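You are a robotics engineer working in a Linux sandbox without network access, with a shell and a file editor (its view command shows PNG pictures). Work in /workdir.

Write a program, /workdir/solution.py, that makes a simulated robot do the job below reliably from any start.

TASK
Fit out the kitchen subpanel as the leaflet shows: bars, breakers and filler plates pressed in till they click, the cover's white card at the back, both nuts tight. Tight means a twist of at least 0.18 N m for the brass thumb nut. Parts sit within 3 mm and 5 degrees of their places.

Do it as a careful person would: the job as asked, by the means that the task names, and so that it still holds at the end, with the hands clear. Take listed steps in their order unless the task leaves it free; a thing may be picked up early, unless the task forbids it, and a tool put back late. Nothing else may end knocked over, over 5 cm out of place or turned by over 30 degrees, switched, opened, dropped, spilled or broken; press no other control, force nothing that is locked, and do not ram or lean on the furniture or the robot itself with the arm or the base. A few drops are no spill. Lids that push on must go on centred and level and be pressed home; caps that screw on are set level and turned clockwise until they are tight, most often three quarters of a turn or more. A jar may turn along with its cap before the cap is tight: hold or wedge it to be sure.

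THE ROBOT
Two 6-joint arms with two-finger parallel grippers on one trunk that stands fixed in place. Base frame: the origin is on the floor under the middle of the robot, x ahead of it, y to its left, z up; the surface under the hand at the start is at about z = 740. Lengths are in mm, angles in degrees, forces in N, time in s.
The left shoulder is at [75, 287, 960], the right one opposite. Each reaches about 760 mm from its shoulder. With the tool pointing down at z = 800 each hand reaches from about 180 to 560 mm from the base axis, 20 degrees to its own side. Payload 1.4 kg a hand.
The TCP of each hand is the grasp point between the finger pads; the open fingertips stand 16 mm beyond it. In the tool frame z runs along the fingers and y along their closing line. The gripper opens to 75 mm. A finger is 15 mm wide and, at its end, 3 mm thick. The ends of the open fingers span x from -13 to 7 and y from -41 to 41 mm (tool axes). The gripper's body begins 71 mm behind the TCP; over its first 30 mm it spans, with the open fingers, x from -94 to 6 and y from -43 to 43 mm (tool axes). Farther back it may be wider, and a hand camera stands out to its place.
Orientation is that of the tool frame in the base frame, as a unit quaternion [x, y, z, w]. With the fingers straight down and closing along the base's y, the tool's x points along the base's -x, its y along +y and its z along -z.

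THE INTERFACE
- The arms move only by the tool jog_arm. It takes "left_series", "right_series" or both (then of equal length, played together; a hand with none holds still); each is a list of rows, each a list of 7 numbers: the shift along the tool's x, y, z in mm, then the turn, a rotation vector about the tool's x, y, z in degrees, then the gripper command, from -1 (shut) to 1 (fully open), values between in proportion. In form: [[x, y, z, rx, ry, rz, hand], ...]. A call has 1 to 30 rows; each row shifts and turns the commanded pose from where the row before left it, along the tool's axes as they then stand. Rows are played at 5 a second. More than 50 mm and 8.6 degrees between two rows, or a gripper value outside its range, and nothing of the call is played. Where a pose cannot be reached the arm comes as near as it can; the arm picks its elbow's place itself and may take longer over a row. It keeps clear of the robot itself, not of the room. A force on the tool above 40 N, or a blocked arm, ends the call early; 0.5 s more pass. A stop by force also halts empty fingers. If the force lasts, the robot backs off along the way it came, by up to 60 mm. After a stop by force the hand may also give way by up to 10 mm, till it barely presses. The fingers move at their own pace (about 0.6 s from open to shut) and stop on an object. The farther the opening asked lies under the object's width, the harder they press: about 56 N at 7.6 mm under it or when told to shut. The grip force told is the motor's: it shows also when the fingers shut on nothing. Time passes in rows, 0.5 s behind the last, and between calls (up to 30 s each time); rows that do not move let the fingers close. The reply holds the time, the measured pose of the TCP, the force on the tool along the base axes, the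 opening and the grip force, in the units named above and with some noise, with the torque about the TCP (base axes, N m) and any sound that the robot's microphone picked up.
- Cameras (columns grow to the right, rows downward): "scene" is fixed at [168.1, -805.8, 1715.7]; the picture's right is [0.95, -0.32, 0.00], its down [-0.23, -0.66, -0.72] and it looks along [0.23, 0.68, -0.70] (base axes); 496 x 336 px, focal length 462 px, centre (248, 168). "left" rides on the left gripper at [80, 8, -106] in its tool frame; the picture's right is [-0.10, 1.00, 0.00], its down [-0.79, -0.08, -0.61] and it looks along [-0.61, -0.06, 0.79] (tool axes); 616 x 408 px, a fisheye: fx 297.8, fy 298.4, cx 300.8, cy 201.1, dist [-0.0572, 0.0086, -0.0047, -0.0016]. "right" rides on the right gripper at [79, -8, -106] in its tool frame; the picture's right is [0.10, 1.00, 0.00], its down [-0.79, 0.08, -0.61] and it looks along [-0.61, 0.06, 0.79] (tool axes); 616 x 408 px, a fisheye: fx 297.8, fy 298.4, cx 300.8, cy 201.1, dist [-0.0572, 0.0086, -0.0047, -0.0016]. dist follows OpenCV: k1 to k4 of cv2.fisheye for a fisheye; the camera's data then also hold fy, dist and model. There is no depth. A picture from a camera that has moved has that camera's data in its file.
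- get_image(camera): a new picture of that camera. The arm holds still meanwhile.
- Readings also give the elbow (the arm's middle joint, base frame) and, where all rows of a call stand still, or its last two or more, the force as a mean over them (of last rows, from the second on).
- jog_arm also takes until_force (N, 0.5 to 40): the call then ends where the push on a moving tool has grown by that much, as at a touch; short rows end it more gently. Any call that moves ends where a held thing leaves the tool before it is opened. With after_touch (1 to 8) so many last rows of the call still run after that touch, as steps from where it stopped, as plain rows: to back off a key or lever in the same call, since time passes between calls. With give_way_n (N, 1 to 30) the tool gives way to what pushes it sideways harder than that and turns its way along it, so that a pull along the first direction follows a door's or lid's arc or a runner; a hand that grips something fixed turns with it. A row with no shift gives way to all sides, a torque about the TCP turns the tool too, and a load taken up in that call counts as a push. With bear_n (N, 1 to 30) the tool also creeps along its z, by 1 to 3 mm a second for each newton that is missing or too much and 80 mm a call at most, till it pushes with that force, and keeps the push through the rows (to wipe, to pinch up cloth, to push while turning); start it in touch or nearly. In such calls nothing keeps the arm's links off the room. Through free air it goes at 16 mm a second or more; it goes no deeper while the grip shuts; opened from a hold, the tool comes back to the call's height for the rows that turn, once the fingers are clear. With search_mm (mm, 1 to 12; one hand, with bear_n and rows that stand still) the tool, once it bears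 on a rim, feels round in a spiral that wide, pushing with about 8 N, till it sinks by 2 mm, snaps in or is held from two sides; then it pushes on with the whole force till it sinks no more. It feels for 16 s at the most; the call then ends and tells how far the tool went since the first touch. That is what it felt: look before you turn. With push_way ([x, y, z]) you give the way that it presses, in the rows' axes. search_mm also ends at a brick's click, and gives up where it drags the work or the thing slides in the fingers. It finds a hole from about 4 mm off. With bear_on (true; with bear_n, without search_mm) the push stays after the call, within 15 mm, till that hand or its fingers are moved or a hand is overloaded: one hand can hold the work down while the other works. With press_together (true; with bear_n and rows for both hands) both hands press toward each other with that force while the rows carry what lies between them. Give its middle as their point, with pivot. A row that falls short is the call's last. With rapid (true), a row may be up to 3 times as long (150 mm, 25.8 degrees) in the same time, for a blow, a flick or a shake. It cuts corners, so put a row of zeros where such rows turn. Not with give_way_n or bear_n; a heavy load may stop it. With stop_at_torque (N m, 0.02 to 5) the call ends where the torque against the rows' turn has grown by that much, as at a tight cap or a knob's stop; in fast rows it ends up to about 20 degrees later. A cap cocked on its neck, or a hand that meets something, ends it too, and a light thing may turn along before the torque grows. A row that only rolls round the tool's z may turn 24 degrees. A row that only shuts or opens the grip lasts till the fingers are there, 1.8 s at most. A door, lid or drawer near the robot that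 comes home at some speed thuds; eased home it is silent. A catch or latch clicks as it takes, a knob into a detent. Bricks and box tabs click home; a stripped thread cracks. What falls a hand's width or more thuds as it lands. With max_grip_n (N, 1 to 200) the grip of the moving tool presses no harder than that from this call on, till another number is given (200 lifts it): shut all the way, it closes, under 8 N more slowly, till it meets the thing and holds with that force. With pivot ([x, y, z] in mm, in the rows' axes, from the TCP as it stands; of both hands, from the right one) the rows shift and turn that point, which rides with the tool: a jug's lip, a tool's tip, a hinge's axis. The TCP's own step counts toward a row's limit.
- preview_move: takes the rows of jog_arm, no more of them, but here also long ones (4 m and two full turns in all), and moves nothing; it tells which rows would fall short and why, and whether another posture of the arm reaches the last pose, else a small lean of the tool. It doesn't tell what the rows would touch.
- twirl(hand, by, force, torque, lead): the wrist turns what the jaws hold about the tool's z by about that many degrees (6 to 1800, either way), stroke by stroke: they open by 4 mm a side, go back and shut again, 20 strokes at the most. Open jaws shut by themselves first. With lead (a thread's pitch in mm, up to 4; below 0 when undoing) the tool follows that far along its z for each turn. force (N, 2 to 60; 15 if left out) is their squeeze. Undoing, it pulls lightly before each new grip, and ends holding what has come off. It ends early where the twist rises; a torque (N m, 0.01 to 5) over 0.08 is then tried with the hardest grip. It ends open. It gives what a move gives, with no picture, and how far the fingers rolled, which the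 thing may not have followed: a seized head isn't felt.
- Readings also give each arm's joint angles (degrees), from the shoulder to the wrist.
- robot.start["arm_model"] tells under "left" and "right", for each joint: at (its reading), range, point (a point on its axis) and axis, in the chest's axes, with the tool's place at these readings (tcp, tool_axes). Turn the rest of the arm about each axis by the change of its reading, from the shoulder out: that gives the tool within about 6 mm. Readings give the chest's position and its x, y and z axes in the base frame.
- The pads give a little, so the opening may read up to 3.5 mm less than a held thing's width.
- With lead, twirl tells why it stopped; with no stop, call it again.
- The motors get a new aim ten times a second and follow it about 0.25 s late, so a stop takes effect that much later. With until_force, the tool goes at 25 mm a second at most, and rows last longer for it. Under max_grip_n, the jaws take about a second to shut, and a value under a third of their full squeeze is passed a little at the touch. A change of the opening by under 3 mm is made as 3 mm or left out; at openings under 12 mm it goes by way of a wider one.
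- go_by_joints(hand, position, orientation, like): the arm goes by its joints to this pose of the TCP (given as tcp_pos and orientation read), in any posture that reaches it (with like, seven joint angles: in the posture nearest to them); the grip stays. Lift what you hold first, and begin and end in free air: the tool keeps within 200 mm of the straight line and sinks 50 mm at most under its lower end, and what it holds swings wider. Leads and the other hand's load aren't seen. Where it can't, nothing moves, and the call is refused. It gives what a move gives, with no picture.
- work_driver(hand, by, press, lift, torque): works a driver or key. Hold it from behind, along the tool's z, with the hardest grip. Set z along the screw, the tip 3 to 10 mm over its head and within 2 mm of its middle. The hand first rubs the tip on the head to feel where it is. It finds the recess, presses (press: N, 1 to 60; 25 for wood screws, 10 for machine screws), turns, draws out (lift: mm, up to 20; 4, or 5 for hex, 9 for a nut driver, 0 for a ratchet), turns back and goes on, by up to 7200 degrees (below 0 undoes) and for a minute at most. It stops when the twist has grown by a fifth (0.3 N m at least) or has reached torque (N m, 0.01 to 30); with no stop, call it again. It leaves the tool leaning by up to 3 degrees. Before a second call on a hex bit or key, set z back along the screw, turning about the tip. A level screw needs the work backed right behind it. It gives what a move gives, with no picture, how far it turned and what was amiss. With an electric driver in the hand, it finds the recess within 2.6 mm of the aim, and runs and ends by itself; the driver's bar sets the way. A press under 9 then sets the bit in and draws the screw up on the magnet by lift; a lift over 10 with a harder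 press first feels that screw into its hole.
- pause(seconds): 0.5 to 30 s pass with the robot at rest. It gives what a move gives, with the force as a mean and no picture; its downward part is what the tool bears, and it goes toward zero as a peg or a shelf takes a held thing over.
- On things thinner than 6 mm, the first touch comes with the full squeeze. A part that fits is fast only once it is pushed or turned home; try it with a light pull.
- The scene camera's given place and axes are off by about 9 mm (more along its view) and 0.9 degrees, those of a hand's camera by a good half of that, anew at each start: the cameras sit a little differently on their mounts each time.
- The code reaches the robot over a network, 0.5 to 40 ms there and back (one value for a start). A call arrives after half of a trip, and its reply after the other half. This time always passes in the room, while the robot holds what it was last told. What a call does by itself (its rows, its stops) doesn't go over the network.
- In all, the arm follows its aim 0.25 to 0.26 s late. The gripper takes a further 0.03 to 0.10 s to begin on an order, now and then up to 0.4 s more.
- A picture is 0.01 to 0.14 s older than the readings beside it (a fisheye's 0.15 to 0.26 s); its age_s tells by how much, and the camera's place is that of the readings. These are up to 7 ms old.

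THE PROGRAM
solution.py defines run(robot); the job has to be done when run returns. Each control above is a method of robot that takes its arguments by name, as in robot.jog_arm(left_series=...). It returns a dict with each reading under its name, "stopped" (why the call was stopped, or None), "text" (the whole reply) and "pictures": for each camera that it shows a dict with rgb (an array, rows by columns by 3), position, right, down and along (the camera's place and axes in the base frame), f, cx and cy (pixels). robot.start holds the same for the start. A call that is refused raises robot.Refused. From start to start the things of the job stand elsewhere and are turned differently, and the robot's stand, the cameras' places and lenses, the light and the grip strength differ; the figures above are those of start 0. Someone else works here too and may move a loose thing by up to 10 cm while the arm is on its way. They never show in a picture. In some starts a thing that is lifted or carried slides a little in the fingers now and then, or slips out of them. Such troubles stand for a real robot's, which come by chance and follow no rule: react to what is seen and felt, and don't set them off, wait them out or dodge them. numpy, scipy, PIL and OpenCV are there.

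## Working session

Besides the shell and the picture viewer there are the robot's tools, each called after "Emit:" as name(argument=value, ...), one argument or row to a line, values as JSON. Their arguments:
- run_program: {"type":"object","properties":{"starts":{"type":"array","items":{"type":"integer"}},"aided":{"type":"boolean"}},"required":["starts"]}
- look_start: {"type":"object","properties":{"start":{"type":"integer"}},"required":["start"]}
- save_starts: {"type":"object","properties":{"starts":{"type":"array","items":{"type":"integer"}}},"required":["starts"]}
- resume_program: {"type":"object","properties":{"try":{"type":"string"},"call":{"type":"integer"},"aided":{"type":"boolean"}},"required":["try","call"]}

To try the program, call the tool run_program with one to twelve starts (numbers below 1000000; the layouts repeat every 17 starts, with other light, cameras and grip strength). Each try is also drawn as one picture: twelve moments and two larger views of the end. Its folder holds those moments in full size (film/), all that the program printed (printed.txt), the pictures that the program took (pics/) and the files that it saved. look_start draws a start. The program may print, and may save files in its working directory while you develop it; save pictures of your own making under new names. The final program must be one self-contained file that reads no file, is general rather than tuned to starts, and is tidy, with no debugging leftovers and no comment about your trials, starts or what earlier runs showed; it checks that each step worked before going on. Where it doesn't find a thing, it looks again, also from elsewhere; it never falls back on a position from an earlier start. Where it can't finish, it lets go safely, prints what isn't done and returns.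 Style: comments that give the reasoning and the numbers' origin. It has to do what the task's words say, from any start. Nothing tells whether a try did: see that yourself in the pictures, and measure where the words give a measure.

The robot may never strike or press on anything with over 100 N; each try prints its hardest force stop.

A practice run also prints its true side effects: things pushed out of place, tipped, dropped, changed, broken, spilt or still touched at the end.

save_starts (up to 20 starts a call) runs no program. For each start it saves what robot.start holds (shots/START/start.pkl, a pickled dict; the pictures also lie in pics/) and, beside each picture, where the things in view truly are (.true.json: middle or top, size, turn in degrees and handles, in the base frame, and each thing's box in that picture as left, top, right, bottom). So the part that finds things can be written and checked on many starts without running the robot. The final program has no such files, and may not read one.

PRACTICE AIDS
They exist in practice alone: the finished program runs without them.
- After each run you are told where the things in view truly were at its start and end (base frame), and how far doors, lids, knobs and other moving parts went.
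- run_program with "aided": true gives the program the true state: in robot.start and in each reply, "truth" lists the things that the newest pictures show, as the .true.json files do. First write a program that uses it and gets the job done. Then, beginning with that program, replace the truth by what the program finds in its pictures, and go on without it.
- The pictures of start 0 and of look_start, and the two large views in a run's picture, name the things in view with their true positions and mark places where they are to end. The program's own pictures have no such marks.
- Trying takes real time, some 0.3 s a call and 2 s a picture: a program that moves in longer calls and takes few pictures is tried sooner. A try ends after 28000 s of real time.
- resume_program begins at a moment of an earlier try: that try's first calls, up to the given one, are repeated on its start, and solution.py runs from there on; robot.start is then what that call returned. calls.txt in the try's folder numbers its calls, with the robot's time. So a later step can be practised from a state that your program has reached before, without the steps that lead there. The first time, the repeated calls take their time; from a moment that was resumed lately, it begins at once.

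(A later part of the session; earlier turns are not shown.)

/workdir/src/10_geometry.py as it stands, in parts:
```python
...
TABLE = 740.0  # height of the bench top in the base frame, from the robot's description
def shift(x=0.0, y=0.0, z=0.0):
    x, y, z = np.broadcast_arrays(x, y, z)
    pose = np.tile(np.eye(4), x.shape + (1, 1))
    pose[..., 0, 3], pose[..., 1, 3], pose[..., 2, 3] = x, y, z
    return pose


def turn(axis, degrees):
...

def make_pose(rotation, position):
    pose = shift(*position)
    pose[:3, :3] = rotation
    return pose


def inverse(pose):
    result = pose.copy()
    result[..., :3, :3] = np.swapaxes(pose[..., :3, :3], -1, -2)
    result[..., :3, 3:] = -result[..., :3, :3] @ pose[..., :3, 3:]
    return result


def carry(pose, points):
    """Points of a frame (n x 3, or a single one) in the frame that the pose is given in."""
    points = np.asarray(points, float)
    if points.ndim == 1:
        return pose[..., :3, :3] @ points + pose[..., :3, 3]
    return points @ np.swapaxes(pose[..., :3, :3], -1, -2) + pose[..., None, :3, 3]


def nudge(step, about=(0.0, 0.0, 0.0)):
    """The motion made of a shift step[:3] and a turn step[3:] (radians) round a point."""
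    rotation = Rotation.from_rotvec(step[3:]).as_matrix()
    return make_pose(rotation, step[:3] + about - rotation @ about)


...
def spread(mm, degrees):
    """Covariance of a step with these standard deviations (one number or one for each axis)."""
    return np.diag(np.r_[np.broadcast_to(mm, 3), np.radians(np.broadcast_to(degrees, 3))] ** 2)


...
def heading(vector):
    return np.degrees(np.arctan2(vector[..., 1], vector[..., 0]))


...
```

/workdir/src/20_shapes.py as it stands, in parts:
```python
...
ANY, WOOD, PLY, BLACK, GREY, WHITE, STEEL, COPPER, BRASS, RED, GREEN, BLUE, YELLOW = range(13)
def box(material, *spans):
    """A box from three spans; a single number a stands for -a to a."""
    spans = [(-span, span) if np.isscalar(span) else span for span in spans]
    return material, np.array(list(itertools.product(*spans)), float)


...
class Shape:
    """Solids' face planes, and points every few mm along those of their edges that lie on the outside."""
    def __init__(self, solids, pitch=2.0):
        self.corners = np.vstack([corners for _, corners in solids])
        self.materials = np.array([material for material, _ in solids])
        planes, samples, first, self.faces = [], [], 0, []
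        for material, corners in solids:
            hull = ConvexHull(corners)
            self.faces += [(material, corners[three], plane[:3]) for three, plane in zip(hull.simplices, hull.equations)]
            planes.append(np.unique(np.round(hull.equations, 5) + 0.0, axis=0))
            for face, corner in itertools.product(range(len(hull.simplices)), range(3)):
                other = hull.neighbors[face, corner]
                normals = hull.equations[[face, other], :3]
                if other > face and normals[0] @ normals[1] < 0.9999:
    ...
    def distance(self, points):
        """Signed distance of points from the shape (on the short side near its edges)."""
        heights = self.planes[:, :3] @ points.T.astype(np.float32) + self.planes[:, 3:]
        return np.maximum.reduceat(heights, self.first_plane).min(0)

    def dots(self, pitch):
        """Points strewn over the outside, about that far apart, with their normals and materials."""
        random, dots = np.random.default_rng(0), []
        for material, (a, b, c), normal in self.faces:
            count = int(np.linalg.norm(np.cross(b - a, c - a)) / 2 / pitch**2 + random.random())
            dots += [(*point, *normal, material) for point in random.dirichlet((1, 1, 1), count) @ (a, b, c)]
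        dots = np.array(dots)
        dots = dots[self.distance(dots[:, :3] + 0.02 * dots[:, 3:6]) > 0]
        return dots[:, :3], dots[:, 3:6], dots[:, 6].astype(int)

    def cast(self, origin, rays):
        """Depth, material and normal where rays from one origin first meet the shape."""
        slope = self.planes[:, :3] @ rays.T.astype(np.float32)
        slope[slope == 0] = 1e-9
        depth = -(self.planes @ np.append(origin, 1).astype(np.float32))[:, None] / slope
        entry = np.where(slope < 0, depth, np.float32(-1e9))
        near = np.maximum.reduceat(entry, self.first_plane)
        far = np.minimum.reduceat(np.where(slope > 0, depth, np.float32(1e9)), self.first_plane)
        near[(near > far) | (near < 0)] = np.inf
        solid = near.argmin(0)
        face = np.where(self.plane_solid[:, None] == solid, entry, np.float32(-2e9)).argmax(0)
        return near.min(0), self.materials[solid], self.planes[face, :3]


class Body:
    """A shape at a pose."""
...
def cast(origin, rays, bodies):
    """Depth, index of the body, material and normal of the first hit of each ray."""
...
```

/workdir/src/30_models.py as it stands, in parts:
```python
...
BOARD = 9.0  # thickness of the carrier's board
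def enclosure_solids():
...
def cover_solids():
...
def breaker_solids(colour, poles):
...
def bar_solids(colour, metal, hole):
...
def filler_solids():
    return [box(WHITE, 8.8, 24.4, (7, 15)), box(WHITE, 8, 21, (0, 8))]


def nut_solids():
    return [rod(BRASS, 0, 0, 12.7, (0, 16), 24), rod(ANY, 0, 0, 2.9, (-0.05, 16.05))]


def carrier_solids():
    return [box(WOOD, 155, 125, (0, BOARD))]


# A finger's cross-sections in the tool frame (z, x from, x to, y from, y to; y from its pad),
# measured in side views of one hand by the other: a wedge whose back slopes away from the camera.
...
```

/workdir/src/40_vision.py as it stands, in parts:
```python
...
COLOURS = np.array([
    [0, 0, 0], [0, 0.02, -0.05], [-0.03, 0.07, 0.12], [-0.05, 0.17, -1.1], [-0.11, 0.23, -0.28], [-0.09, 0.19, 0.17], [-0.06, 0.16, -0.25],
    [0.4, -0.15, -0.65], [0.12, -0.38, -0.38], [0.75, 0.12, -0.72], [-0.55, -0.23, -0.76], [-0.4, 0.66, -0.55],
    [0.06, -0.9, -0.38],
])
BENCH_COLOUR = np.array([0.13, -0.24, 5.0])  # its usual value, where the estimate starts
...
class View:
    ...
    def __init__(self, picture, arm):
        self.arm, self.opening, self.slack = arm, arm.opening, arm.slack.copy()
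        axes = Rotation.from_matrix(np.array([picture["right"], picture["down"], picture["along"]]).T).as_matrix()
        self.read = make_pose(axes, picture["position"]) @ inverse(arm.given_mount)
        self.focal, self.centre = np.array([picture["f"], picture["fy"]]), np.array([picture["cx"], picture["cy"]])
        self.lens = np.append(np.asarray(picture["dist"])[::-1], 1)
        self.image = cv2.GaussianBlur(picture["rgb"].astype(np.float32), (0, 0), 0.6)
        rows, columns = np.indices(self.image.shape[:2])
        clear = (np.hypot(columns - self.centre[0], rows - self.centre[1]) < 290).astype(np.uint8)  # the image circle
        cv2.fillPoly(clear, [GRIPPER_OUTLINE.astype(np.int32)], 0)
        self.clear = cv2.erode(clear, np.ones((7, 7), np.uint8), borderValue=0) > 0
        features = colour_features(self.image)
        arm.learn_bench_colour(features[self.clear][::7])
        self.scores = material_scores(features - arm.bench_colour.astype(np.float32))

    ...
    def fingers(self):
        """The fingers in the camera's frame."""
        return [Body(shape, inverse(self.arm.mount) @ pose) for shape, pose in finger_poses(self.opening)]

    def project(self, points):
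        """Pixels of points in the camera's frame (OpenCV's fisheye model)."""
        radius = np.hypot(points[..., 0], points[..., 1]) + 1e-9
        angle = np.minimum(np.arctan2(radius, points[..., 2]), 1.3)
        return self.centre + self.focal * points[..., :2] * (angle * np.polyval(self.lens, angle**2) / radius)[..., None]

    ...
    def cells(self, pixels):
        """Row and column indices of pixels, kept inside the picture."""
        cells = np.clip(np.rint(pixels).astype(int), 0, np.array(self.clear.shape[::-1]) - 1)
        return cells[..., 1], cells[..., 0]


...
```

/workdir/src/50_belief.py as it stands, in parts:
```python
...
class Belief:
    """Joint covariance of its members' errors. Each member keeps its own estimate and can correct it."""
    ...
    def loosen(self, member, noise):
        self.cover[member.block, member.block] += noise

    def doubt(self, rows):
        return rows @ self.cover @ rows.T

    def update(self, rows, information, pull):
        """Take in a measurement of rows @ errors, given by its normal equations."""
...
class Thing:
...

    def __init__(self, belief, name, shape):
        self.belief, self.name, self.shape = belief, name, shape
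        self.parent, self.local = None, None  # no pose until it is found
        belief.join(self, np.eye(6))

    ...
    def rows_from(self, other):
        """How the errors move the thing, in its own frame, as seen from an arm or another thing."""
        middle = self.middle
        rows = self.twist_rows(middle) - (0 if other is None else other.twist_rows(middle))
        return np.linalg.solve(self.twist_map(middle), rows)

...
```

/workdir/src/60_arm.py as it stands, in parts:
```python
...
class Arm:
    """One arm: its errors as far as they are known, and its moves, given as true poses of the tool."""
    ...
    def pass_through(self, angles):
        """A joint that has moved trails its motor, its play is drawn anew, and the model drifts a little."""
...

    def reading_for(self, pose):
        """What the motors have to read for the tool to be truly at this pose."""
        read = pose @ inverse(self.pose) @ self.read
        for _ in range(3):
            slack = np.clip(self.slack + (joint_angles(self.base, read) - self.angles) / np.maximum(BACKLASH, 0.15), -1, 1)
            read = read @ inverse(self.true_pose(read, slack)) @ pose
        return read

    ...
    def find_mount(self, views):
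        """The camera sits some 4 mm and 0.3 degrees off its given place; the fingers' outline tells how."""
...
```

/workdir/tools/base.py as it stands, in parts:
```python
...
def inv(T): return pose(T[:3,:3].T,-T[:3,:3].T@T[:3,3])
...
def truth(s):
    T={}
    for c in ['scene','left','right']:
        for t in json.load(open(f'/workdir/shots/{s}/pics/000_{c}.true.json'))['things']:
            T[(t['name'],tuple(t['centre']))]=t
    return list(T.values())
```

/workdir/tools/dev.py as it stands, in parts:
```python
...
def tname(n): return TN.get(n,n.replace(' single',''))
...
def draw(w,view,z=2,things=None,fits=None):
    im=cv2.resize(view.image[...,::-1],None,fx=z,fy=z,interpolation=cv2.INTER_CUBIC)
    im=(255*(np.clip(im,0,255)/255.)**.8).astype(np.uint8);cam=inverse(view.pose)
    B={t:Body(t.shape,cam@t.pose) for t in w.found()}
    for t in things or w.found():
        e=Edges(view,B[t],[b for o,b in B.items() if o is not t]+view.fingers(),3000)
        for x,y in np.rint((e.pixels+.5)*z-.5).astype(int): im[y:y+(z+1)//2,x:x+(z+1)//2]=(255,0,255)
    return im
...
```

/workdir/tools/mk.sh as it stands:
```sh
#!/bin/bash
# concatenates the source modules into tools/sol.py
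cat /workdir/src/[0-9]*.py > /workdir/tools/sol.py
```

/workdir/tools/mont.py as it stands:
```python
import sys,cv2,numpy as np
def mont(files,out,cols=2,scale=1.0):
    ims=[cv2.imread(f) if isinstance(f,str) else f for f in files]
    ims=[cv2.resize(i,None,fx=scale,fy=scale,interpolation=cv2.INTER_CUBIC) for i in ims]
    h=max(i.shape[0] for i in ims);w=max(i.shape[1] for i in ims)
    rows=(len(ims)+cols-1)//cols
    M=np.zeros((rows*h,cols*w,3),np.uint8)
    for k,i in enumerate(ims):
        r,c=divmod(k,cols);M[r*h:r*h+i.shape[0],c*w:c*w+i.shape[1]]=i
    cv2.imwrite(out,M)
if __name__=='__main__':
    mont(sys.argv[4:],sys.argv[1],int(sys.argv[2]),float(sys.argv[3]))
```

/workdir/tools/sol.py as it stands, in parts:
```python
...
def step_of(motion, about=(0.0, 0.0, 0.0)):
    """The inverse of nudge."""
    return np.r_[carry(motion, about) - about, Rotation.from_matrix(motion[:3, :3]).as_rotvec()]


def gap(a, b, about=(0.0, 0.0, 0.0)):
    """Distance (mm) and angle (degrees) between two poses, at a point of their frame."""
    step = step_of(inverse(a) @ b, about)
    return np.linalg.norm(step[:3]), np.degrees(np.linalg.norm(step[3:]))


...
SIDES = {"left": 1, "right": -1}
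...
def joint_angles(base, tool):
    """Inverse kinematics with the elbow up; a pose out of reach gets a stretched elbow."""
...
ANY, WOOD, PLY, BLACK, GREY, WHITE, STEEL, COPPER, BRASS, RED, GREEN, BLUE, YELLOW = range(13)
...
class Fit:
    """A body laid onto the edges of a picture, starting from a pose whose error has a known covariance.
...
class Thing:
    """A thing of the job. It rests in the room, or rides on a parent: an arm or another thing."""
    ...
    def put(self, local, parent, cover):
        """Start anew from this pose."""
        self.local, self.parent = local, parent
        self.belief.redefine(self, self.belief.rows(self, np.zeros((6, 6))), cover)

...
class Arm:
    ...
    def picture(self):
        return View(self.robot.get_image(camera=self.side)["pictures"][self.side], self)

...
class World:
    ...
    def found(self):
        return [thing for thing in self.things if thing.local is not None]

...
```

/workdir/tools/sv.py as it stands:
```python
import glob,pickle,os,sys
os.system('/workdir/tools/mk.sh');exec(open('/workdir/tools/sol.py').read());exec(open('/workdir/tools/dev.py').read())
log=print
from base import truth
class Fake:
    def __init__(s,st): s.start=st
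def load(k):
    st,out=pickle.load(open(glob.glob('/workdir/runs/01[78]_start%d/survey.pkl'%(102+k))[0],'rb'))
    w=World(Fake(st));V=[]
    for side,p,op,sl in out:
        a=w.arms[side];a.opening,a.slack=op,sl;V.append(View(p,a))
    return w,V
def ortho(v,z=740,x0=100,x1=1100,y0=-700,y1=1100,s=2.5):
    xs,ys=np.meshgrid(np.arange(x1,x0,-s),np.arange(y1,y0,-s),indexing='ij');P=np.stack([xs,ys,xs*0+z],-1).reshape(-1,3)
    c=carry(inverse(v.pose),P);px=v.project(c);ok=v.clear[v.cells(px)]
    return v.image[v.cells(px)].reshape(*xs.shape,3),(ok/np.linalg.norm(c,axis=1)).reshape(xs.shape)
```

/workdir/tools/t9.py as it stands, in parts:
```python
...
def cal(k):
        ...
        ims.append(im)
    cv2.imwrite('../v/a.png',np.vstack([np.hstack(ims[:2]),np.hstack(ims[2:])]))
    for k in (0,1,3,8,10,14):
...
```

View /workdir/v/a.png

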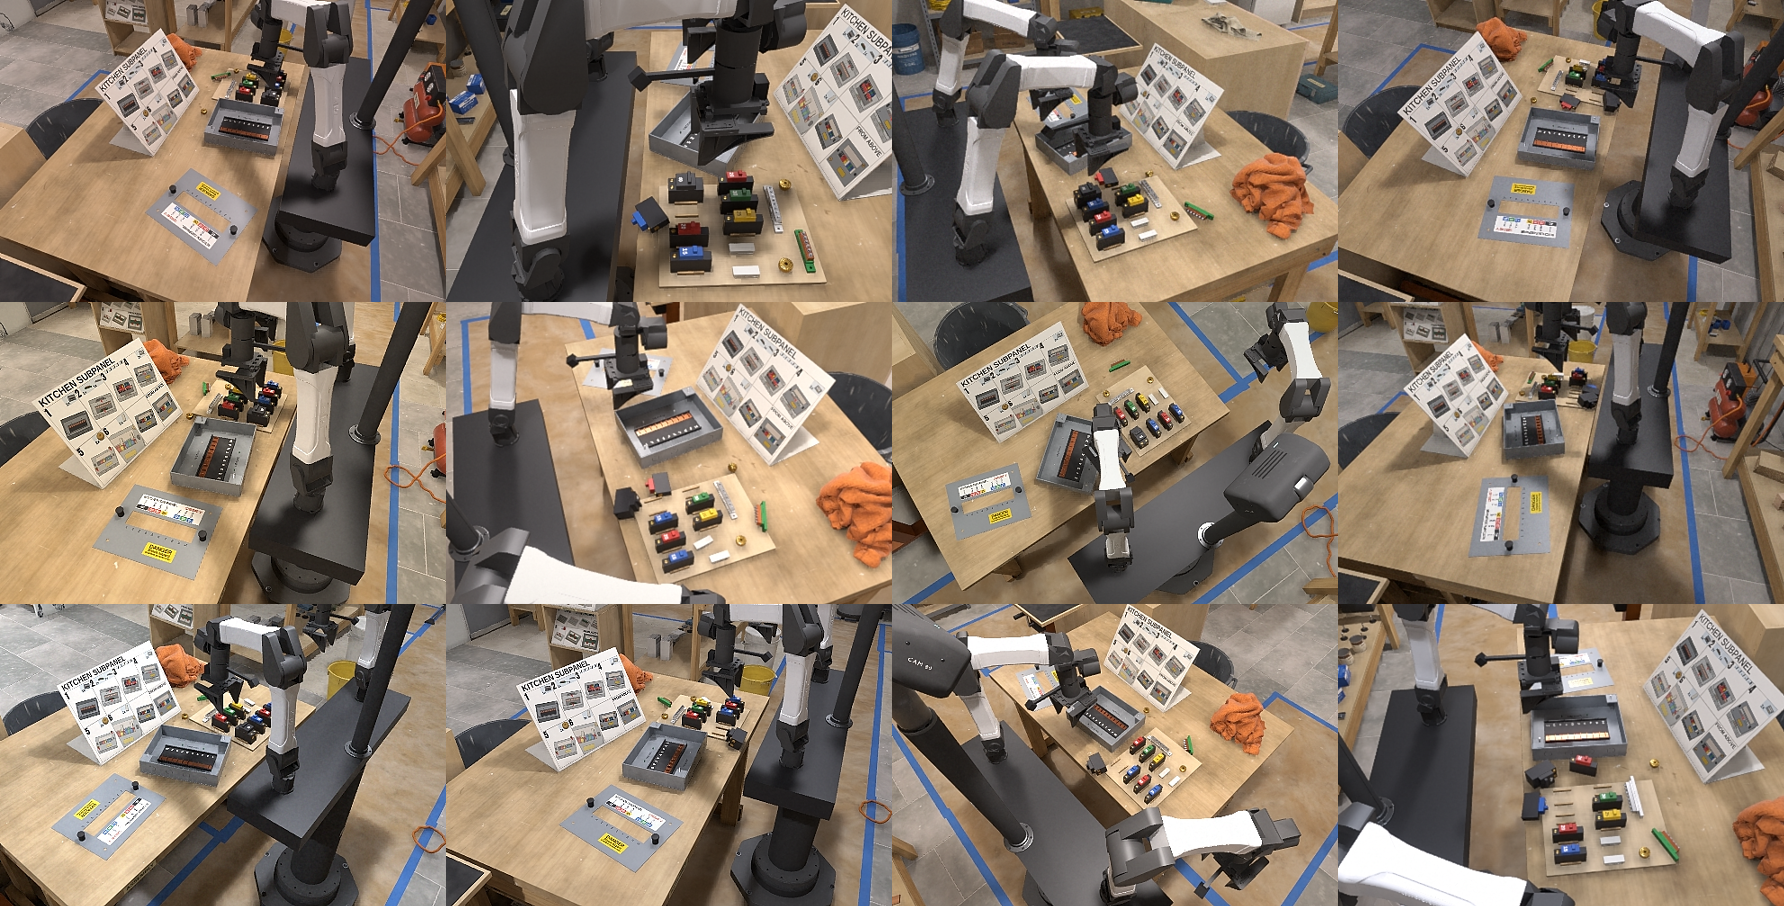

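```bash
cd /workdir; python - <<'E'
import re
p='src/10_geometry.py';s=open(p).read()
s=s.replace('''def make_pose(rotation, position):
    pose = shift(*position)
    pose[:3, :3] = rotation
    return pose
''','''def make_pose(rotation, position):
    pose = shift(*np.moveaxis(position, -1, 0))
    pose[..., :3, :3] = rotation
    return pose
''')
s=s.replace('''    rotation = Rotation.from_rotvec(step[3:]).as_matrix()
    return make_pose(rotation, step[:3] + about - rotation @ about)''','''    rotation = Rotation.from_rotvec(step[..., 3:]).as_matrix()
    return make_pose(rotation, step[..., :3] + about - rotation @ about)''')
open(p,'w').write(s)
p='src/20_shapes.py';s=open(p).read()
a=s.index('    def dots(self');b=s.index('    def cast(self')
s=s[:a]+'''    def dots(self, count):
        """About so many points on the outside: places, normals (as long as the area they stand for), materials.

        Small patches of a colour get more than their share, since they tell the most.
        """
        if count not in self.strewn:
            random = np.random.default_rng(0)
            materials, corners, normals = (np.array(column) for column in zip(*self.faces))
            areas = np.linalg.norm(np.cross(corners[:, 1] - corners[:, 0], corners[:, 2] - corners[:, 0]), axis=1) / 2
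            shares = areas / np.sqrt(np.bincount(materials, areas)[materials])
            shares *= 3 * count / shares.sum()
            face = np.searchsorted(np.cumsum(shares), np.arange(3 * count) + 0.5)
            # Steps by the plastic number fill a square evenly; one half of it is folded onto the other.
            u, v = (np.arange(3 * count)[:, None] * (0.7548777, 0.5698403) % 1).T
            u, v = np.where(u + v > 1, (1 - u, 1 - v), (u, v))
            points = np.einsum("kn,nki->ni", [u, v, 1 - u - v], corners[face])
            outside = np.flatnonzero(self.distance(points + 0.02 * normals[face]) > 0)
            kept = outside[np.linspace(0, len(outside) - 1, min(count, len(outside))).astype(int)]
            face, scale = face[kept], len(outside) / len(kept)
            self.strewn[count] = points[kept], normals[face] * (scale * areas / shares)[face, None], materials[face]
        return self.strewn[count]

'''+s[b:]
s=s.replace('            random = np.random.default_rng(0)\n','')
s=s.replace("planes, samples, first, self.faces = [], [], 0, []","planes, samples, first, self.faces, self.strewn = [], [], 0, [], {}")
open(p,'w').write(s)
p='src/30_models.py';s=open(p).read()
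s=s.replace('''def carrier_solids():
    return [box(WOOD, 155, 125, (0, BOARD))]
''','''CELLS = np.array([(-95, 88), (-95, 20), (-95, -35), (-95, -90), (15, 98), (15, 45), (15, -8)])  # the carrier's, for breakers


def carrier_solids():
    solids = [box(PLY, 155, 125, (0, BOARD))]
    for (x, y), half in zip(CELLS, [21.5] + 6 * [12]):
        solids += [box(PLY, (x - 25, x + 25), (rib - 1.5, rib + 1.5), (1, 17)) for rib in (y - half, y + half)]
    return solids


def leaflet_solids(width=450, length=335, lean=37):
    """A card that leans back from its foot, with a white margin round its pictures."""
    solids = [box(WHITE, (0, 2), width / 2, (0, length)), box(ANY, (-0.1, 1), width / 2 - 22, (20, length - 20))]
    return [(material, carry(turn(Y, lean), corners)) for material, corners in solids]
''')
open(p,'w').write(s)
p='src/40_vision.py';s=open(p).read()
s=s.replace('''    [0, 0, 0], [0, 0.02, -0.05], [-0.03, 0.07, 0.12], [-0.05, 0.17, -1.1], [-0.11, 0.23, -0.28], [-0.09, 0.19, 0.17], [-0.06, 0.16, -0.25],
    [0.4, -0.15, -0.65], [0.12, -0.38, -0.38], [0.75, 0.12, -0.72], [-0.55, -0.23, -0.76], [-0.4, 0.66, -0.55],
    [0.06, -0.9, -0.38],
''','''    [0, 0, 0], [0, 0, -0.05], [-0.04, 0.06, 0.05], [-0.05, 0.17, -1.1], [-0.11, 0.23, -0.28], [-0.09, 0.19, 0.17],
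    [-0.06, 0.16, -0.25], [0.4, -0.15, -0.65], [0.12, -0.38, -0.38], [0.75, 0.12, -0.72], [-0.55, -0.23, -0.76],
    [-0.4, 0.66, -0.55], [0.06, -0.9, -0.38],
''')
open(p,'w').write(s)
E
cat > src/45_search.py <<'E'
# ---------------------------------------------------------------------------------------------
# Finding a thing anywhere: guess many poses, and keep the one whose colours explain the most
# ---------------------------------------------------------------------------------------------


class Evidence:
    """What a view shows beyond the bare wood and the bodies (in the base frame) that are placed already."""

    def __init__(self, view, bodies):
        self.view, self.pose = view, view.pose
        rows, columns = view.clear.shape
        rays = view.rays(np.mgrid[0.5:columns:2, 0.5:rows:2].T.reshape(-1, 2))  # every other pixel will do
        bodies = [Body(body.shape, inverse(self.pose) @ body.pose) for body in bodies] + view.fingers()
        depth, index, material, _ = cast(np.zeros(3), rays, bodies)
        material[(index < 0) | (material == PLY)] = WOOD
        depth, material = (np.kron(values.reshape(rows // 2, -1), np.ones((2, 2), np.float32)) for values in (depth, material))
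        self.depth = np.where(view.clear, depth, 0).astype(np.float32)
        self.backdrop = np.full((rows, columns), -6, np.float32)
        for stuff in np.unique(material).astype(int):
            near = cv2.dilate((material == stuff).astype(np.uint8), np.ones((3, 3), np.uint8)) > 0
            self.backdrop[near] = np.maximum(self.backdrop[near], view.scores[near, stuff])
            if stuff == WOOD:
                self.backdrop[near] = np.maximum(self.backdrop[near], view.scores[near, PLY])

    def gains(self, points, materials):
        """How much better these materials at these points (camera frame) fit than the backdrop; which of them show."""
        rows, columns = self.view.cells(self.view.project(points))
        shown = self.depth[rows, columns] > np.linalg.norm(points, axis=-1) - 4
        return shown * (self.view.scores[rows, columns, materials] - self.backdrop[rows, columns]), shown

    def worth(self, poses, dots):
        """For each pose of a shape, the gains summed over the pixels that it covers, and their number."""
        poses = (inverse(self.pose) @ poses).astype(np.float32)
        points = poses[:, None, :3, 3] + dots[0].astype(np.float32) @ poses[:, :3, :3].transpose(0, 2, 1)
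        facing = -np.einsum("kni,kni->kn", dots[1].astype(np.float32) @ poses[:, :3, :3].transpose(0, 2, 1), points)
        pixels = np.maximum(facing, 0) * np.float32(self.view.focal[0] ** 2) / np.linalg.norm(points, axis=-1) ** 3
        gains, shown = self.gains(points, dots[2])
        return np.array([(gains * pixels).sum(1), (shown * pixels).sum(1)])


def worth(evidence, poses, dots):
    return sum(piece.worth(poses, dots) for piece in evidence)


def guesses(evidence, shape, key, rests, floors, count):
    """Poses at rest that put a spot of the key material on a pixel of that colour."""
    random, (spots, normals, materials) = np.random.default_rng(0), shape.dots(400)
    spots, normals = spots[materials == key], normals[materials == key]
    cameras, rays = [], []
    for piece in evidence:
        score = piece.view.scores[..., key]
        rows, columns = np.nonzero((score > -1) & (score > piece.backdrop + 1.5) & (piece.depth > 0))
        rays.append(piece.view.rays(np.c_[columns, rows]) @ piece.pose[:3, :3].T)
        cameras.append(np.tile(piece.pose[:3, 3], (len(rows), 1)))
    cameras, rays = np.vstack(cameras), np.vstack(rays)
    usable = np.flatnonzero((rays[:, Z] < -0.2) & in_work_area(cameras + rays * (TABLE + 20 - cameras[:, Z:]) / rays[:, Z:]))
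    if not len(usable):
        return np.zeros((0, 4, 4))
    pixel, spot = random.choice(usable, 20 * count), random.integers(len(spots), size=20 * count)
    cameras, rays, rests = cameras[pixel], rays[pixel], rests[random.integers(len(rests), size=20 * count)]
    poses = turn(Z, random.uniform(0, 360, 20 * count)) @ rests
    spots, normals = (np.einsum("nij,nj->ni", poses[:, :3, :3], values[spot]) for values in (spots, normals))
    heights = spots[:, Z] + poses[:, Z, 3] + random.choice(floors, 20 * count)
    points = cameras + rays * ((heights - cameras[:, Z]) / rays[:, Z])[:, None]
    poses[:, :3, 3] = points - spots
    # The spot has to face the camera, and the other views should show its colour at that point too.
    agree = sum(piece.gains(carry(inverse(piece.pose), points), key)[0] for piece in evidence)
    agree = np.where((np.sum(normals * rays, 1) < 0) & in_work_area(points), agree, -np.inf)
    return poses[np.argsort(-agree * random.uniform(0.3, 1, len(agree)))[:count]]


def in_work_area(points):
    """Ahead of the robot's own table, and no farther from it than the leaflet stands."""
    return (points[..., X] > 170) & (points[..., X] < 900) & (np.abs(points[..., Y]) < 850)


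def climb(evidence, shape, pose, cover, dots=150, trials=120, rounds=8):
    """The pose that explains the most, within about this covariance, by sampling ever closer round the best."""
    random, root = np.random.default_rng(0), np.linalg.cholesky(cover)
    evidence = [piece for piece in evidence if piece.worth(pose[None], shape.dots(50))[1, 0] > 0]
    centre, scatter = np.zeros(6), np.eye(6)
    for _ in range(rounds if evidence else 0):
        steps = centre + random.standard_normal((trials, 6)) @ scatter.T
        gain, pixels = worth(evidence, pose @ nudge(steps @ root.T, shape.middle), shape.dots(dots))
        best = steps[np.argsort(0.01 * pixels.mean() * np.sum(steps**2, 1) - gain)[: trials // 7]]
        # Scatter is taken round the old centre, so that it stays wide along the way that it is going.
        centre, scatter = best.mean(0), np.linalg.cholesky(0.7 * (best - centre).T @ (best - centre) / len(best)
                                                           + 0.3 * scatter @ scatter.T)
    return pose @ nudge(root @ centre, shape.middle)
E
python - <<'E'
p='/workdir/src/40_vision.py';s=open(p).read()
s=s.replace('''        self.focal, self.centre = np.array([picture["f"], picture["fy"]]), np.array([picture["cx"], picture["cy"]])
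        self.lens = np.append(np.asarray(picture["dist"])[::-1], 1)''','''        self.focal, self.centre = np.float32([[picture["f"], picture["fy"]], [picture["cx"], picture["cy"]]])
        self.lens = np.float32([*picture["dist"][::-1], 1])''')
open(p,'w').write(s)
E
cat > tools/t11.py <<'E'
exec(open('t9.py').read().split("if __name__")[0])
for k in (1,3,5,8,10,12,14):
    w,V=cal(k);t0=time.time()
    E=[Evidence(v,w.found()) for v in V];t1=time.time()
    S=Shape(leaflet_solids());G=guesses(E,S,WHITE,np.eye(4)[None],[TABLE],3000);g=worth(E,G,S.dots(50))[0];t2=time.time()
    P=climb(E,S,G[g.argmax()],spread([25,25,.1],[.01,.01,8]),400);t3=time.time()
    print(k,P[:3,3],heading(P[:3,0]),worth(E,P[None],S.dots(400)).T,'%.1f %.1f %.1f'%(t1-t0,t2-t1,t3-t2))
E
cd tools; python t11.py
```

```text
1 [444.3 -65.4 740. ] -18.53456419210634 [[372528.4 385319.6]] 1.1 0.3 0.4
3 [ 360.7 -142.3  740. ] -132.5930381615029 [[495395.1 491827.5]] 1.4 0.3 0.4
5 [329.6 -78.1 740. ] 170.79032522065054 [[854393.8 389978. ]] 1.3 0.4 0.5
8 [323.2  14.7 740. ] 149.48709190352122 [[947119.9 489693.8]] 1.1 0.3 0.4
10 [ 402.9 -243.4  740. ] -171.39433556454227 [[568957.9 453776.8]] 0.9 0.3 0.3
12 [ 434.6 -203.3  740.1] -164.0000472823408 [[592836.4 501286.4]] 1.0 0.3 0.4
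14 [333.3 -37.9 740. ] 165.33357909266095 [[1.1e+06 4.0e+05]] 0.9 0.3 0.4
```

```bash
cd /workdir; python - <<'E'
p='/workdir/src/30_models.py';s=open(p).read()
a=s.index('def leaflet_solids');b=s.index('# A finger')
s=s[:a]+'''def leaflet_solids(width=450, length=335, lean=37):
    """A card that leans back from its foot."""
    return [(WHITE, carry(turn(Y, lean), box(WHITE, (0, 2), width / 2, (0, length))[1]))]


'''+s[b:]
open(p,'w').write(s)
p='/workdir/src/45_search.py';s=open(p).read()
s=s.replace("gains, shown = self.gains(points, dots[2])\n","gains, shown = self.gains(points, dots[2])\n        pixels *= dots[2] != ANY\n")
open(p,'w').write(s)
E
cat > tools/t11.py <<'E'
exec(open('t9.py').read().split("if __name__")[0])
from scipy.optimize import minimize
from mont import mont
ims=[]
for k in (1,3,5,8,10,12,14):
    w,V=cal(k);t0=time.time()
    E=[Evidence(v,w.found()) for v in V];t1=time.time()
    S=Shape(leaflet_solids());G=guesses(E,S,WHITE,np.eye(4)[None],[TABLE],3000);g=worth(E,G,S.dots(50))[0];t2=time.time()
    P=climb(E,S,G[g.argmax()],spread([25,25,.1],[.01,.01,8]),400);t3=time.time()
    print(k,P[:3,3],heading(P[:3,0]),worth(E,P[None],S.dots(400)).T,'%.1f %.1f %.1f'%(t1-t0,t2-t1,t3-t2))
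    th=Thing(w.belief,'leaflet',S);w.things.append(th);th.put(P,None,spread(5,2))
    if k in(3,10,14):
        for i in np.argsort([-e.worth(P[None],S.dots(400))[1,0] for e in E])[:3]: ims.append(draw(w,V[i],1,[th]))
mont(ims,'../v/a.png',3,1)
E
cd tools; python t11.py
```

```text
1 [657.6 107.3 740. ] -0.49374036523870485 [[199486.8 137788.2]] 1.3 0.4 0.5
3 [739.6 216.2 740. ] -3.3965864332839617 [[108173.7  82178.3]] 1.0 0.3 0.3
5 [610.8 199.4 740. ] -5.018465603921025 [[201807.5 147353.7]] 1.2 0.3 0.4
8 [705.  211.1 740. ] 6.2945847063078375 [[110654.8  85564.9]] 1.1 0.3 0.3
10 [675.3 323.1 740. ] -15.790329059449771 [[130886.7  84905.4]] 1.1 0.3 0.4
12 [697.6 320.4 740. ] -16.76187095516327 [[103822.8  85315.3]] 0.9 0.3 0.4
14 [767.1 270.6 740. ] 17.50738787288135 [[84190. 68132.]] 0.9 0.3 0.3
```

View /workdir/v/a.png

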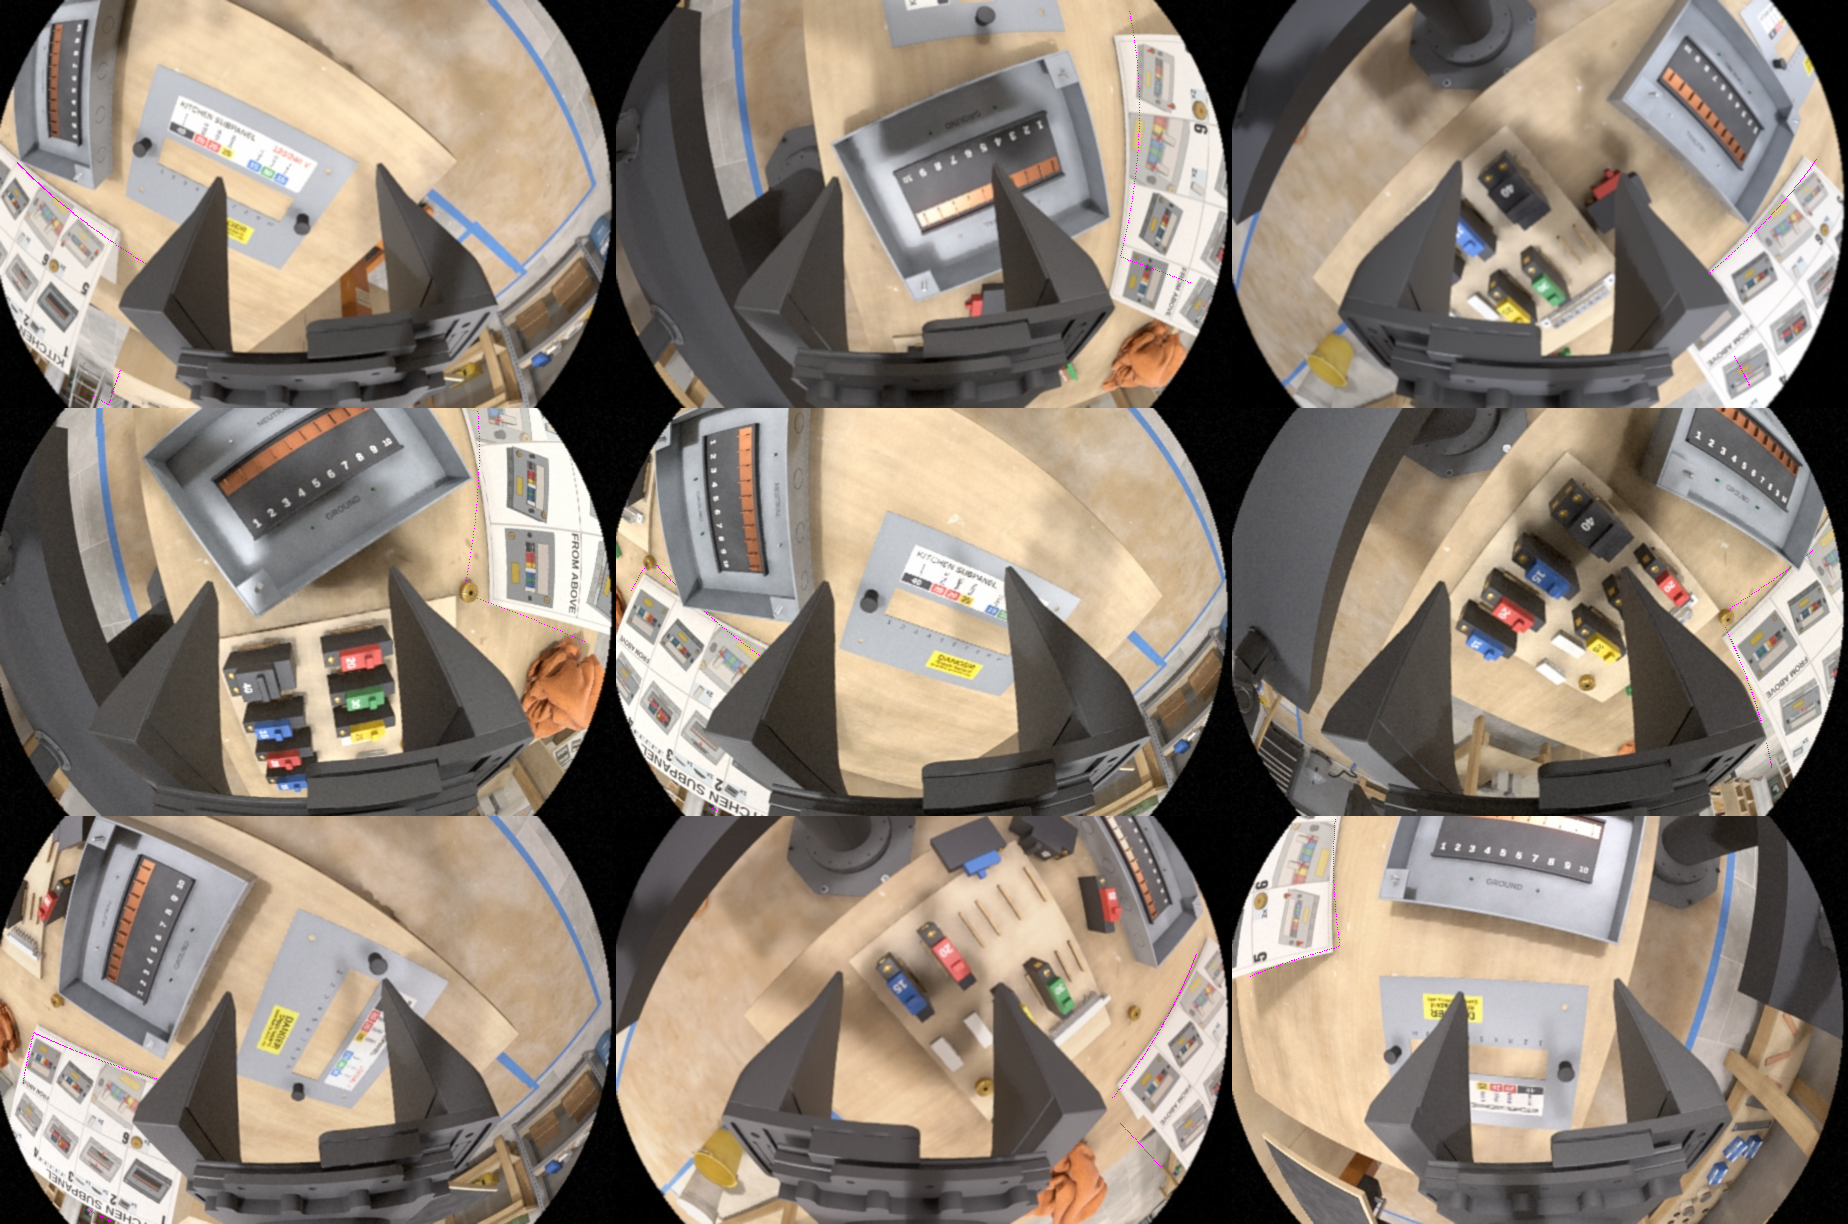

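```bash
cd /workdir; cat > tools/t11.py <<'E'
exec(open('t9.py').read().split("if __name__")[0])
from scipy.optimize import minimize
from mont import mont
ims=[]
u,v=np.meshgrid((np.arange(80)+.5)/80-.5,(np.arange(60)+.5)/60);u=u.ravel();v=v.ravel()
for k in (1,3,5,8,10,12,14):
    w,V=cal(k);t0=time.time()
    E=[Evidence(x,w.found()) for x in V];t1=time.time()
    S=Shape(leaflet_solids());G=guesses(E,S,WHITE,np.eye(4)[None],[TABLE],3000);g=worth(E,G,S.dots(50))[0];t2=time.time()
    P=G[g.argmax()]
    for _ in range(3): P=climb(E,S,P,spread([25,25,.1],[.01,.01,8]),400)
    def f(p):
        x,y,h,W,L,l=p;T=shift(x,y,740)@turn(Z,h)@turn(Y,l)
        d=(np.c_[u*0,u*W,v*L],np.tile([-W*L/4800,0,0],(4800,1)),np.full(4800,WHITE))
        return -worth(E,T[None],d)[0,0]
    p=np.r_[P[:2,3],heading(P[:3,0]),450,335,37]
    for _ in range(2): r=minimize(f,p,method='Nelder-Mead',options=dict(initial_simplex=np.vstack([p,p+np.diag([15,15,4,30,30,5])]),maxfev=300));p=r.x
    print(k,P[:3,3],heading(P[:3,0]),p,r.fun)
E
cd tools; python t11.py
```

```text
1 [637.9  60.2 740. ] 1.5106880978938635 [630.   76.5  -1.7 426.1 382.6  27.3] -277197.96875
3 [718.3 147.1 739.9] 2.2057957920637588 [712.2 129.4   3.  432.2 373.   29.5] -158805.9375
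5 [611.  199.9 740. ] -14.187619977586746 [604.  172.2  -6.7 423.7 382.9  28. ] -245118.0
8 [707.7 200.2 740. ] 7.718335492450808 [698.9 212.4   1.7 421.3 414.6  25.9] -138746.46875
10 [673.9 322.1 740. ] -15.179284894461423 [657.2 295.7   0.8 421.1 371.4  27.1] -150390.734375
12 [712.1 332.9 740. ] -30.311862203406122 [696.4 313.3 -16.5 420.8 362.4  28.5] -128345.1015625
14 [755.5 311.9 740. ] 8.900298922444467 [752.8 290.3  10.7 415.7 417.7  28.1] -101873.5859375
```

```bash
cd /workdir; python - <<'E'
p='/workdir/src/30_models.py';s=open(p).read()
a=s.index('def leaflet_solids');b=s.index('# A finger')
s=s[:a]+'''def leaflet_solids():
    """An A3 card that leans back from its foot."""
    return [(WHITE, carry(turn(Y, 27.5), box(WHITE, (0, 2), 210, (0, 297))[1]))]


'''+s[b:]
open(p,'w').write(s)
E
cat > src/70_world.py <<'E'
# ---------------------------------------------------------------------------------------------
# The work place
# ---------------------------------------------------------------------------------------------


class Kind:
    """A sort of thing: its shape, the colour that gives it away, and the ways it can lie.

    twins are turns that leave it looking nearly the same; tips, those onto its other stable faces.
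    """

    def __init__(self, solids, key, twins=(), tips=()):
        self.shape, self.key = Shape(solids), key
        self.large = self.shape.radius > 100
        self.twins = [shift(*self.shape.middle) @ twin @ shift(*-self.shape.middle) for twin in twins]
        self.rests = np.array([shift(z=-carry(tip, self.shape.corners)[:, Z].min()) @ tip for tip in (np.eye(4), *tips)])


HALF_TURN, OVER = turn(Z, 180), turn(X, 180)
ON_SIDES, ON_ENDS = list(turn(Y, [90, -90])), list(turn(X, [90, -90]))
BREAKERS = {"red": RED, "blue": BLUE, "green": GREEN, "yellow": YELLOW, "black": BLACK}
KINDS = {
    "enclosure": Kind(enclosure_solids(), GREY, [HALF_TURN]),
    "cover": Kind(cover_solids(), WHITE, [HALF_TURN]),
    "leaflet": Kind(leaflet_solids(), WHITE),
    **{f"{name} breaker": Kind(breaker_solids(colour, 2 if colour == BLACK else 1), colour, [HALF_TURN], ON_SIDES + ON_ENDS)
       for name, colour in BREAKERS.items()},
    "neutral bar": Kind(bar_solids(WHITE, STEEL, 56), WHITE, turn(X, [90, 180, -90]), ON_ENDS),
    "ground bar": Kind(bar_solids(GREEN, COPPER, 40), GREEN, turn(X, [90, 180, -90]), ON_ENDS),
    "filler": Kind(filler_solids(), WHITE, turn(Y, [90, 180, -90]), [*ON_SIDES, OVER]),
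    "nut": Kind(nut_solids(), BRASS, [], ON_SIDES[:1]),
    "carrier": Kind(carrier_solids(), PLY, [HALF_TURN]),
}
COUNTS = {"red breaker": 2, "blue breaker": 2, "filler": 2, "nut": 2}


class World:
    """The arms and the things, kept up to date from the pictures."""

    def __init__(self, robot):
        self.robot, self.belief = robot, Belief()
        self.arms = {side: Arm(robot, side, self.belief) for side in SIDES}
        self.things = [Thing(self.belief, name, kind) for name, kind in KINDS.items() for _ in range(COUNTS.get(name, 1))]
        self.enclosure, self.cover, self.leaflet, *_, self.carrier = self.things

    def found(self, but=None):
        return [thing for thing in self.things if thing.local is not None and thing is not but]

    def fit(self, view, thing, pose, cover):
        camera = inverse(view.pose)
        others = [Body(other.shape, camera @ other.pose) for other in self.found(thing)]
        return Fit(view, Body(thing.shape, camera @ pose), others + view.fingers(), cover + spread(0.1, 0.05))

    def take_in(self, view, things=None):
        """Correct the belief by all things that the view shows, the largest in the picture first."""
        view.arm.recall(view)
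        fits, camera = {}, view.pose[:3, 3]
        for thing in sorted(things or self.found(), key=lambda t: np.linalg.norm(t.middle - camera) / t.shape.radius):
            self.belief.loosen(thing, spread(0.05, np.degrees(0.05 / thing.shape.radius)))  # the models' own error
            cover, distance = self.belief.doubt(thing.rows_from(view.arm)), np.linalg.norm(thing.middle - camera)
            pose, start = thing.pose, np.zeros(6)
            if thing.kind.large and np.sqrt(np.trace(cover[:3, :3])) > distance / 60:
                # Over 5 px of doubt: edges alone might be taken for their neighbours, so colours lead the way.
                pose = climb([Evidence(view, self.found(thing))], thing.shape, pose, 2 * cover, 400, rounds=14)
                start = step_of(inverse(thing.pose) @ pose, thing.shape.middle)
            fit = fits[thing] = self.fit(view, thing, pose, cover if not start.any() else np.linalg.inv(
                np.linalg.inv(cover) + np.linalg.inv(spread(5, 2))))
            if fit.size > 12 and fit.match > 0.35 and fit.surprise < 60:
                self.belief.update(thing.rows_from(view.arm), fit.information, fit.pull + fit.information @ start)
        return fits

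    def look(self, arm, things=None):
        self.view = arm.picture()
        return self.take_in(self.view, things)

    def search(self, thing, views, floors=(TABLE, TABLE + BOARD)):
        """The likeliest pose of a thing in these views, and how much of them it explains."""
        kind, shape = thing.kind, thing.shape
        evidence = [Evidence(view, self.found(thing)) for view in views]
        # Large things lie flat on the bench; small ones may lean on the carrier or on each other.
        wide = spread([20, 20, 0.5], [0.1, 0.1, 8]) if kind.large else spread(4, 9)
        poses = guesses(evidence, shape, kind.key, kind.rests, floors[:1] if kind.large else floors, 3000)
        if not len(poses):
            return None, 0.0
        poses, picked = poses[np.argsort(-worth(evidence, poses, shape.dots(60))[0])], []
        while len(poses) and len(picked) < 6:
            picked.append(climb(evidence, shape, poses[0], wide))
            moved = np.linalg.norm(carry(poses, shape.corners) - carry(poses[0], shape.corners), axis=-1).mean(1)
            poses = poses[moved > 0.4 * shape.radius]
        best = picked[worth(evidence, np.array(picked), shape.dots(1500))[0].argmax()]
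        picked = [climb(evidence, shape, best @ twin, wide / 2, 400) for twin in (np.eye(4), *kind.twins)]
        gains = worth(evidence, np.array(picked), shape.dots(3000))
        self.gains = gains
        return picked[gains[0].argmax()], gains[0].max()


E
python - <<'E'
p='/workdir/src/50_belief.py';s=open(p).read()
s=s.replace('''    def __init__(self, belief, name, shape):
        self.belief, self.name, self.shape = belief, name, shape''','''    def __init__(self, belief, name, kind):
        self.belief, self.name, self.kind, self.shape = belief, name, kind, kind.shape''')
open(p,'w').write(s)
p='/workdir/src/60_arm.py';s=open(p).read()
s=s.replace('''    def reading_for(self, pose):''','''    def recall(self, view):
        """Think the arm back to where it stood for a picture."""
        if gap(self.read, view.read)[0] > 0.5:
            self.read = view.read
            self.pass_through(joint_angles(self.base, view.read))
            self.slack = view.slack.copy()

    def reading_for(self, pose):''')
open(p,'w').write(s)
E
cat > tools/t12.py <<'E'
exec(open('sv.py').read())
from mont import mont
def err(th,tr):
    c=[t for t in tr if tname(t['name'])==th.name]
    if not c: return ''
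    t=min(c,key=lambda t:np.linalg.norm(t['centre']-th.middle))
    tilt=np.degrees(np.arccos(np.clip(th.pose[2,2],-1,1)))
    return '%s yaw %.0f/%.0f tilt %.0f/%.0f'%(th.middle-t['centre'],heading(th.pose[:3,0]),t['yaw'],tilt,t['tilt'])
for k in map(int,sys.argv[1:]):
    w,V=load(k);t0=time.time();tr=truth(k);print('== layout',k)
    for a in w.arms.values(): a.find_mount([v for v in V if v.arm is a][:4])
    L=[v for v in V if v.arm.side=='left']
    found=[(*w.search(w.enclosure,[v]),v) for v in L]
    P,g,v=max(found,key=lambda f:f[1]);print([int(f[1]/1000) for f in found])
    for th in w.things:
        if th is w.enclosure: th.put(P,None,spread([25,25,.3],[.05,.05,5]));Vs=[v]+[x for x in V if x is not v]
        else:
            P,g=w.search(th,V);Vs=V
            th.put(P,None,spread([4,4,.3],[.05,.05,2]) if th.kind.large else spread(2,5))
        F=[w.take_in(x,[th])[th] for x in Vs];n=sum(f.size for f in F)
        print('%-14s'%th.name,'gain %6d px %6d %.1f'%(g,w.gains[1].max(),g/w.gains[1].max()),(w.gains[0]/g).round(2).tolist(),'match %.2f size %4d'%(sum(f.match*f.size for f in F)/(n+1e-9),n),err(th,tr),'t%.0f'%(time.time()-t0))
    mont([draw(w,V[i],1) for i in (0,1,3,4,5,7,9,10,11)],'../v/a.png',3,1)
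E
cd tools; python t12.py 3
```

```text
== layout 3
[75, 137, 67, 128, 173, 68, 67]
enclosure      gain 173013 px  19031 9.1 [0.3700000047683716, 0.38999998569488525] match 0.68 size 2663 [ 8.6 -0.9  1. ] yaw -163/-163 tilt 0/0 t4
cover          gain 362164 px 119953 3.0 [1.0, 0.800000011920929] match 0.73 size 2951 [ 9.5  0.1 -0.1] yaw 94/94 tilt 0/0 t6
leaflet        gain 150502 px  99905 1.5 [1.0] match 0.89 size 1271  t9
red breaker    gain  59433 px  13459 4.4 [1.0, 0.949999988079071] match 0.77 size 1432 [ 7.5 -8.5  0.8] yaw 169/-54 tilt 91/90 t12
red breaker    gain  54089 px  15443 3.5 [0.9100000262260437, 1.0] match 0.71 size 1430 [ 4.  -8.8  2.2] yaw -91/-90 tilt 0/0 t14
blue breaker   gain  75271 px  18344 4.1 [1.0, 0.9399999976158142] match 0.70 size 1696 [ 5.3 -8.2  2.2] yaw -91/-90 tilt 0/0 t18
blue breaker   gain  41457 px  12045 3.4 [1.0, 0.9100000262260437] match 0.73 size 1207 [ 4.4 -9.7  2.8] yaw -91/-90 tilt 1/0 t21
green breaker  gain  44399 px  14199 3.1 [1.0, 0.9100000262260437] match 0.70 size 1741 [ 8.1 -9.5  1.7] yaw -91/-90 tilt 1/0 t24
yellow breaker gain  35678 px  11830 3.0 [1.0, 0.8700000047683716] match 0.68 size 1442 [  7.7 -10.5   2. ] yaw -91/-90 tilt 1/0 t27
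black breaker  gain 119590 px  29317 4.1 [0.9200000166893005, 1.0] match 0.70 size 2035 [ 7.1 -7.   2.2] yaw -91/-90 tilt 0/0 t31
neutral bar    gain  10324 px   9006 1.1 [0.9100000262260437, 1.0, 0.8199999928474426, 0.7699999809265137] match 0.78 size  854 [  8.4 -10.1   2.5] yaw -90/-90 tilt 2/0 t34
ground bar     gain  12502 px   3869 3.2 [1.0, 0.8299999833106995, 0.49000000953674316, 0.8199999928474426] match 0.68 size  623 [ 10.6 -11.    1.1] yaw 117/-62 tilt 94/90 t37
filler         gain   4428 px   3336 1.3 [1.0, 0.9300000071525574, 0.9900000095367432, 0.9200000166893005] match 0.79 size  453 [ 6.7 -9.4  2.7] yaw 90/-90 tilt 3/0 t41
filler         gain   3531 px   3114 1.1 [0.9800000190734863, 1.0, 0.9599999785423279, 0.9900000095367432] match 0.68 size  531 [ 10.9 -10.9   0.5] yaw 86/-90 tilt 7/0 t44
nut            gain   6504 px   1596 4.1 [1.0] match 0.76 size  272 [ 10.  -11.8   1.5] yaw 38/58 tilt 18/0 t47
nut            gain   5020 px   1271 3.9 [1.0] match 0.70 size  199 [12.1 -9.9 -1.1] yaw 157/-91 tilt 117/53 t49
carrier        gain   -399 px    933 -0.4 [2.7200000286102295, 1.0] match 0.20 size   32 [418.1 372.9   0.5] yaw -159/-90 tilt 0/0 t51
```

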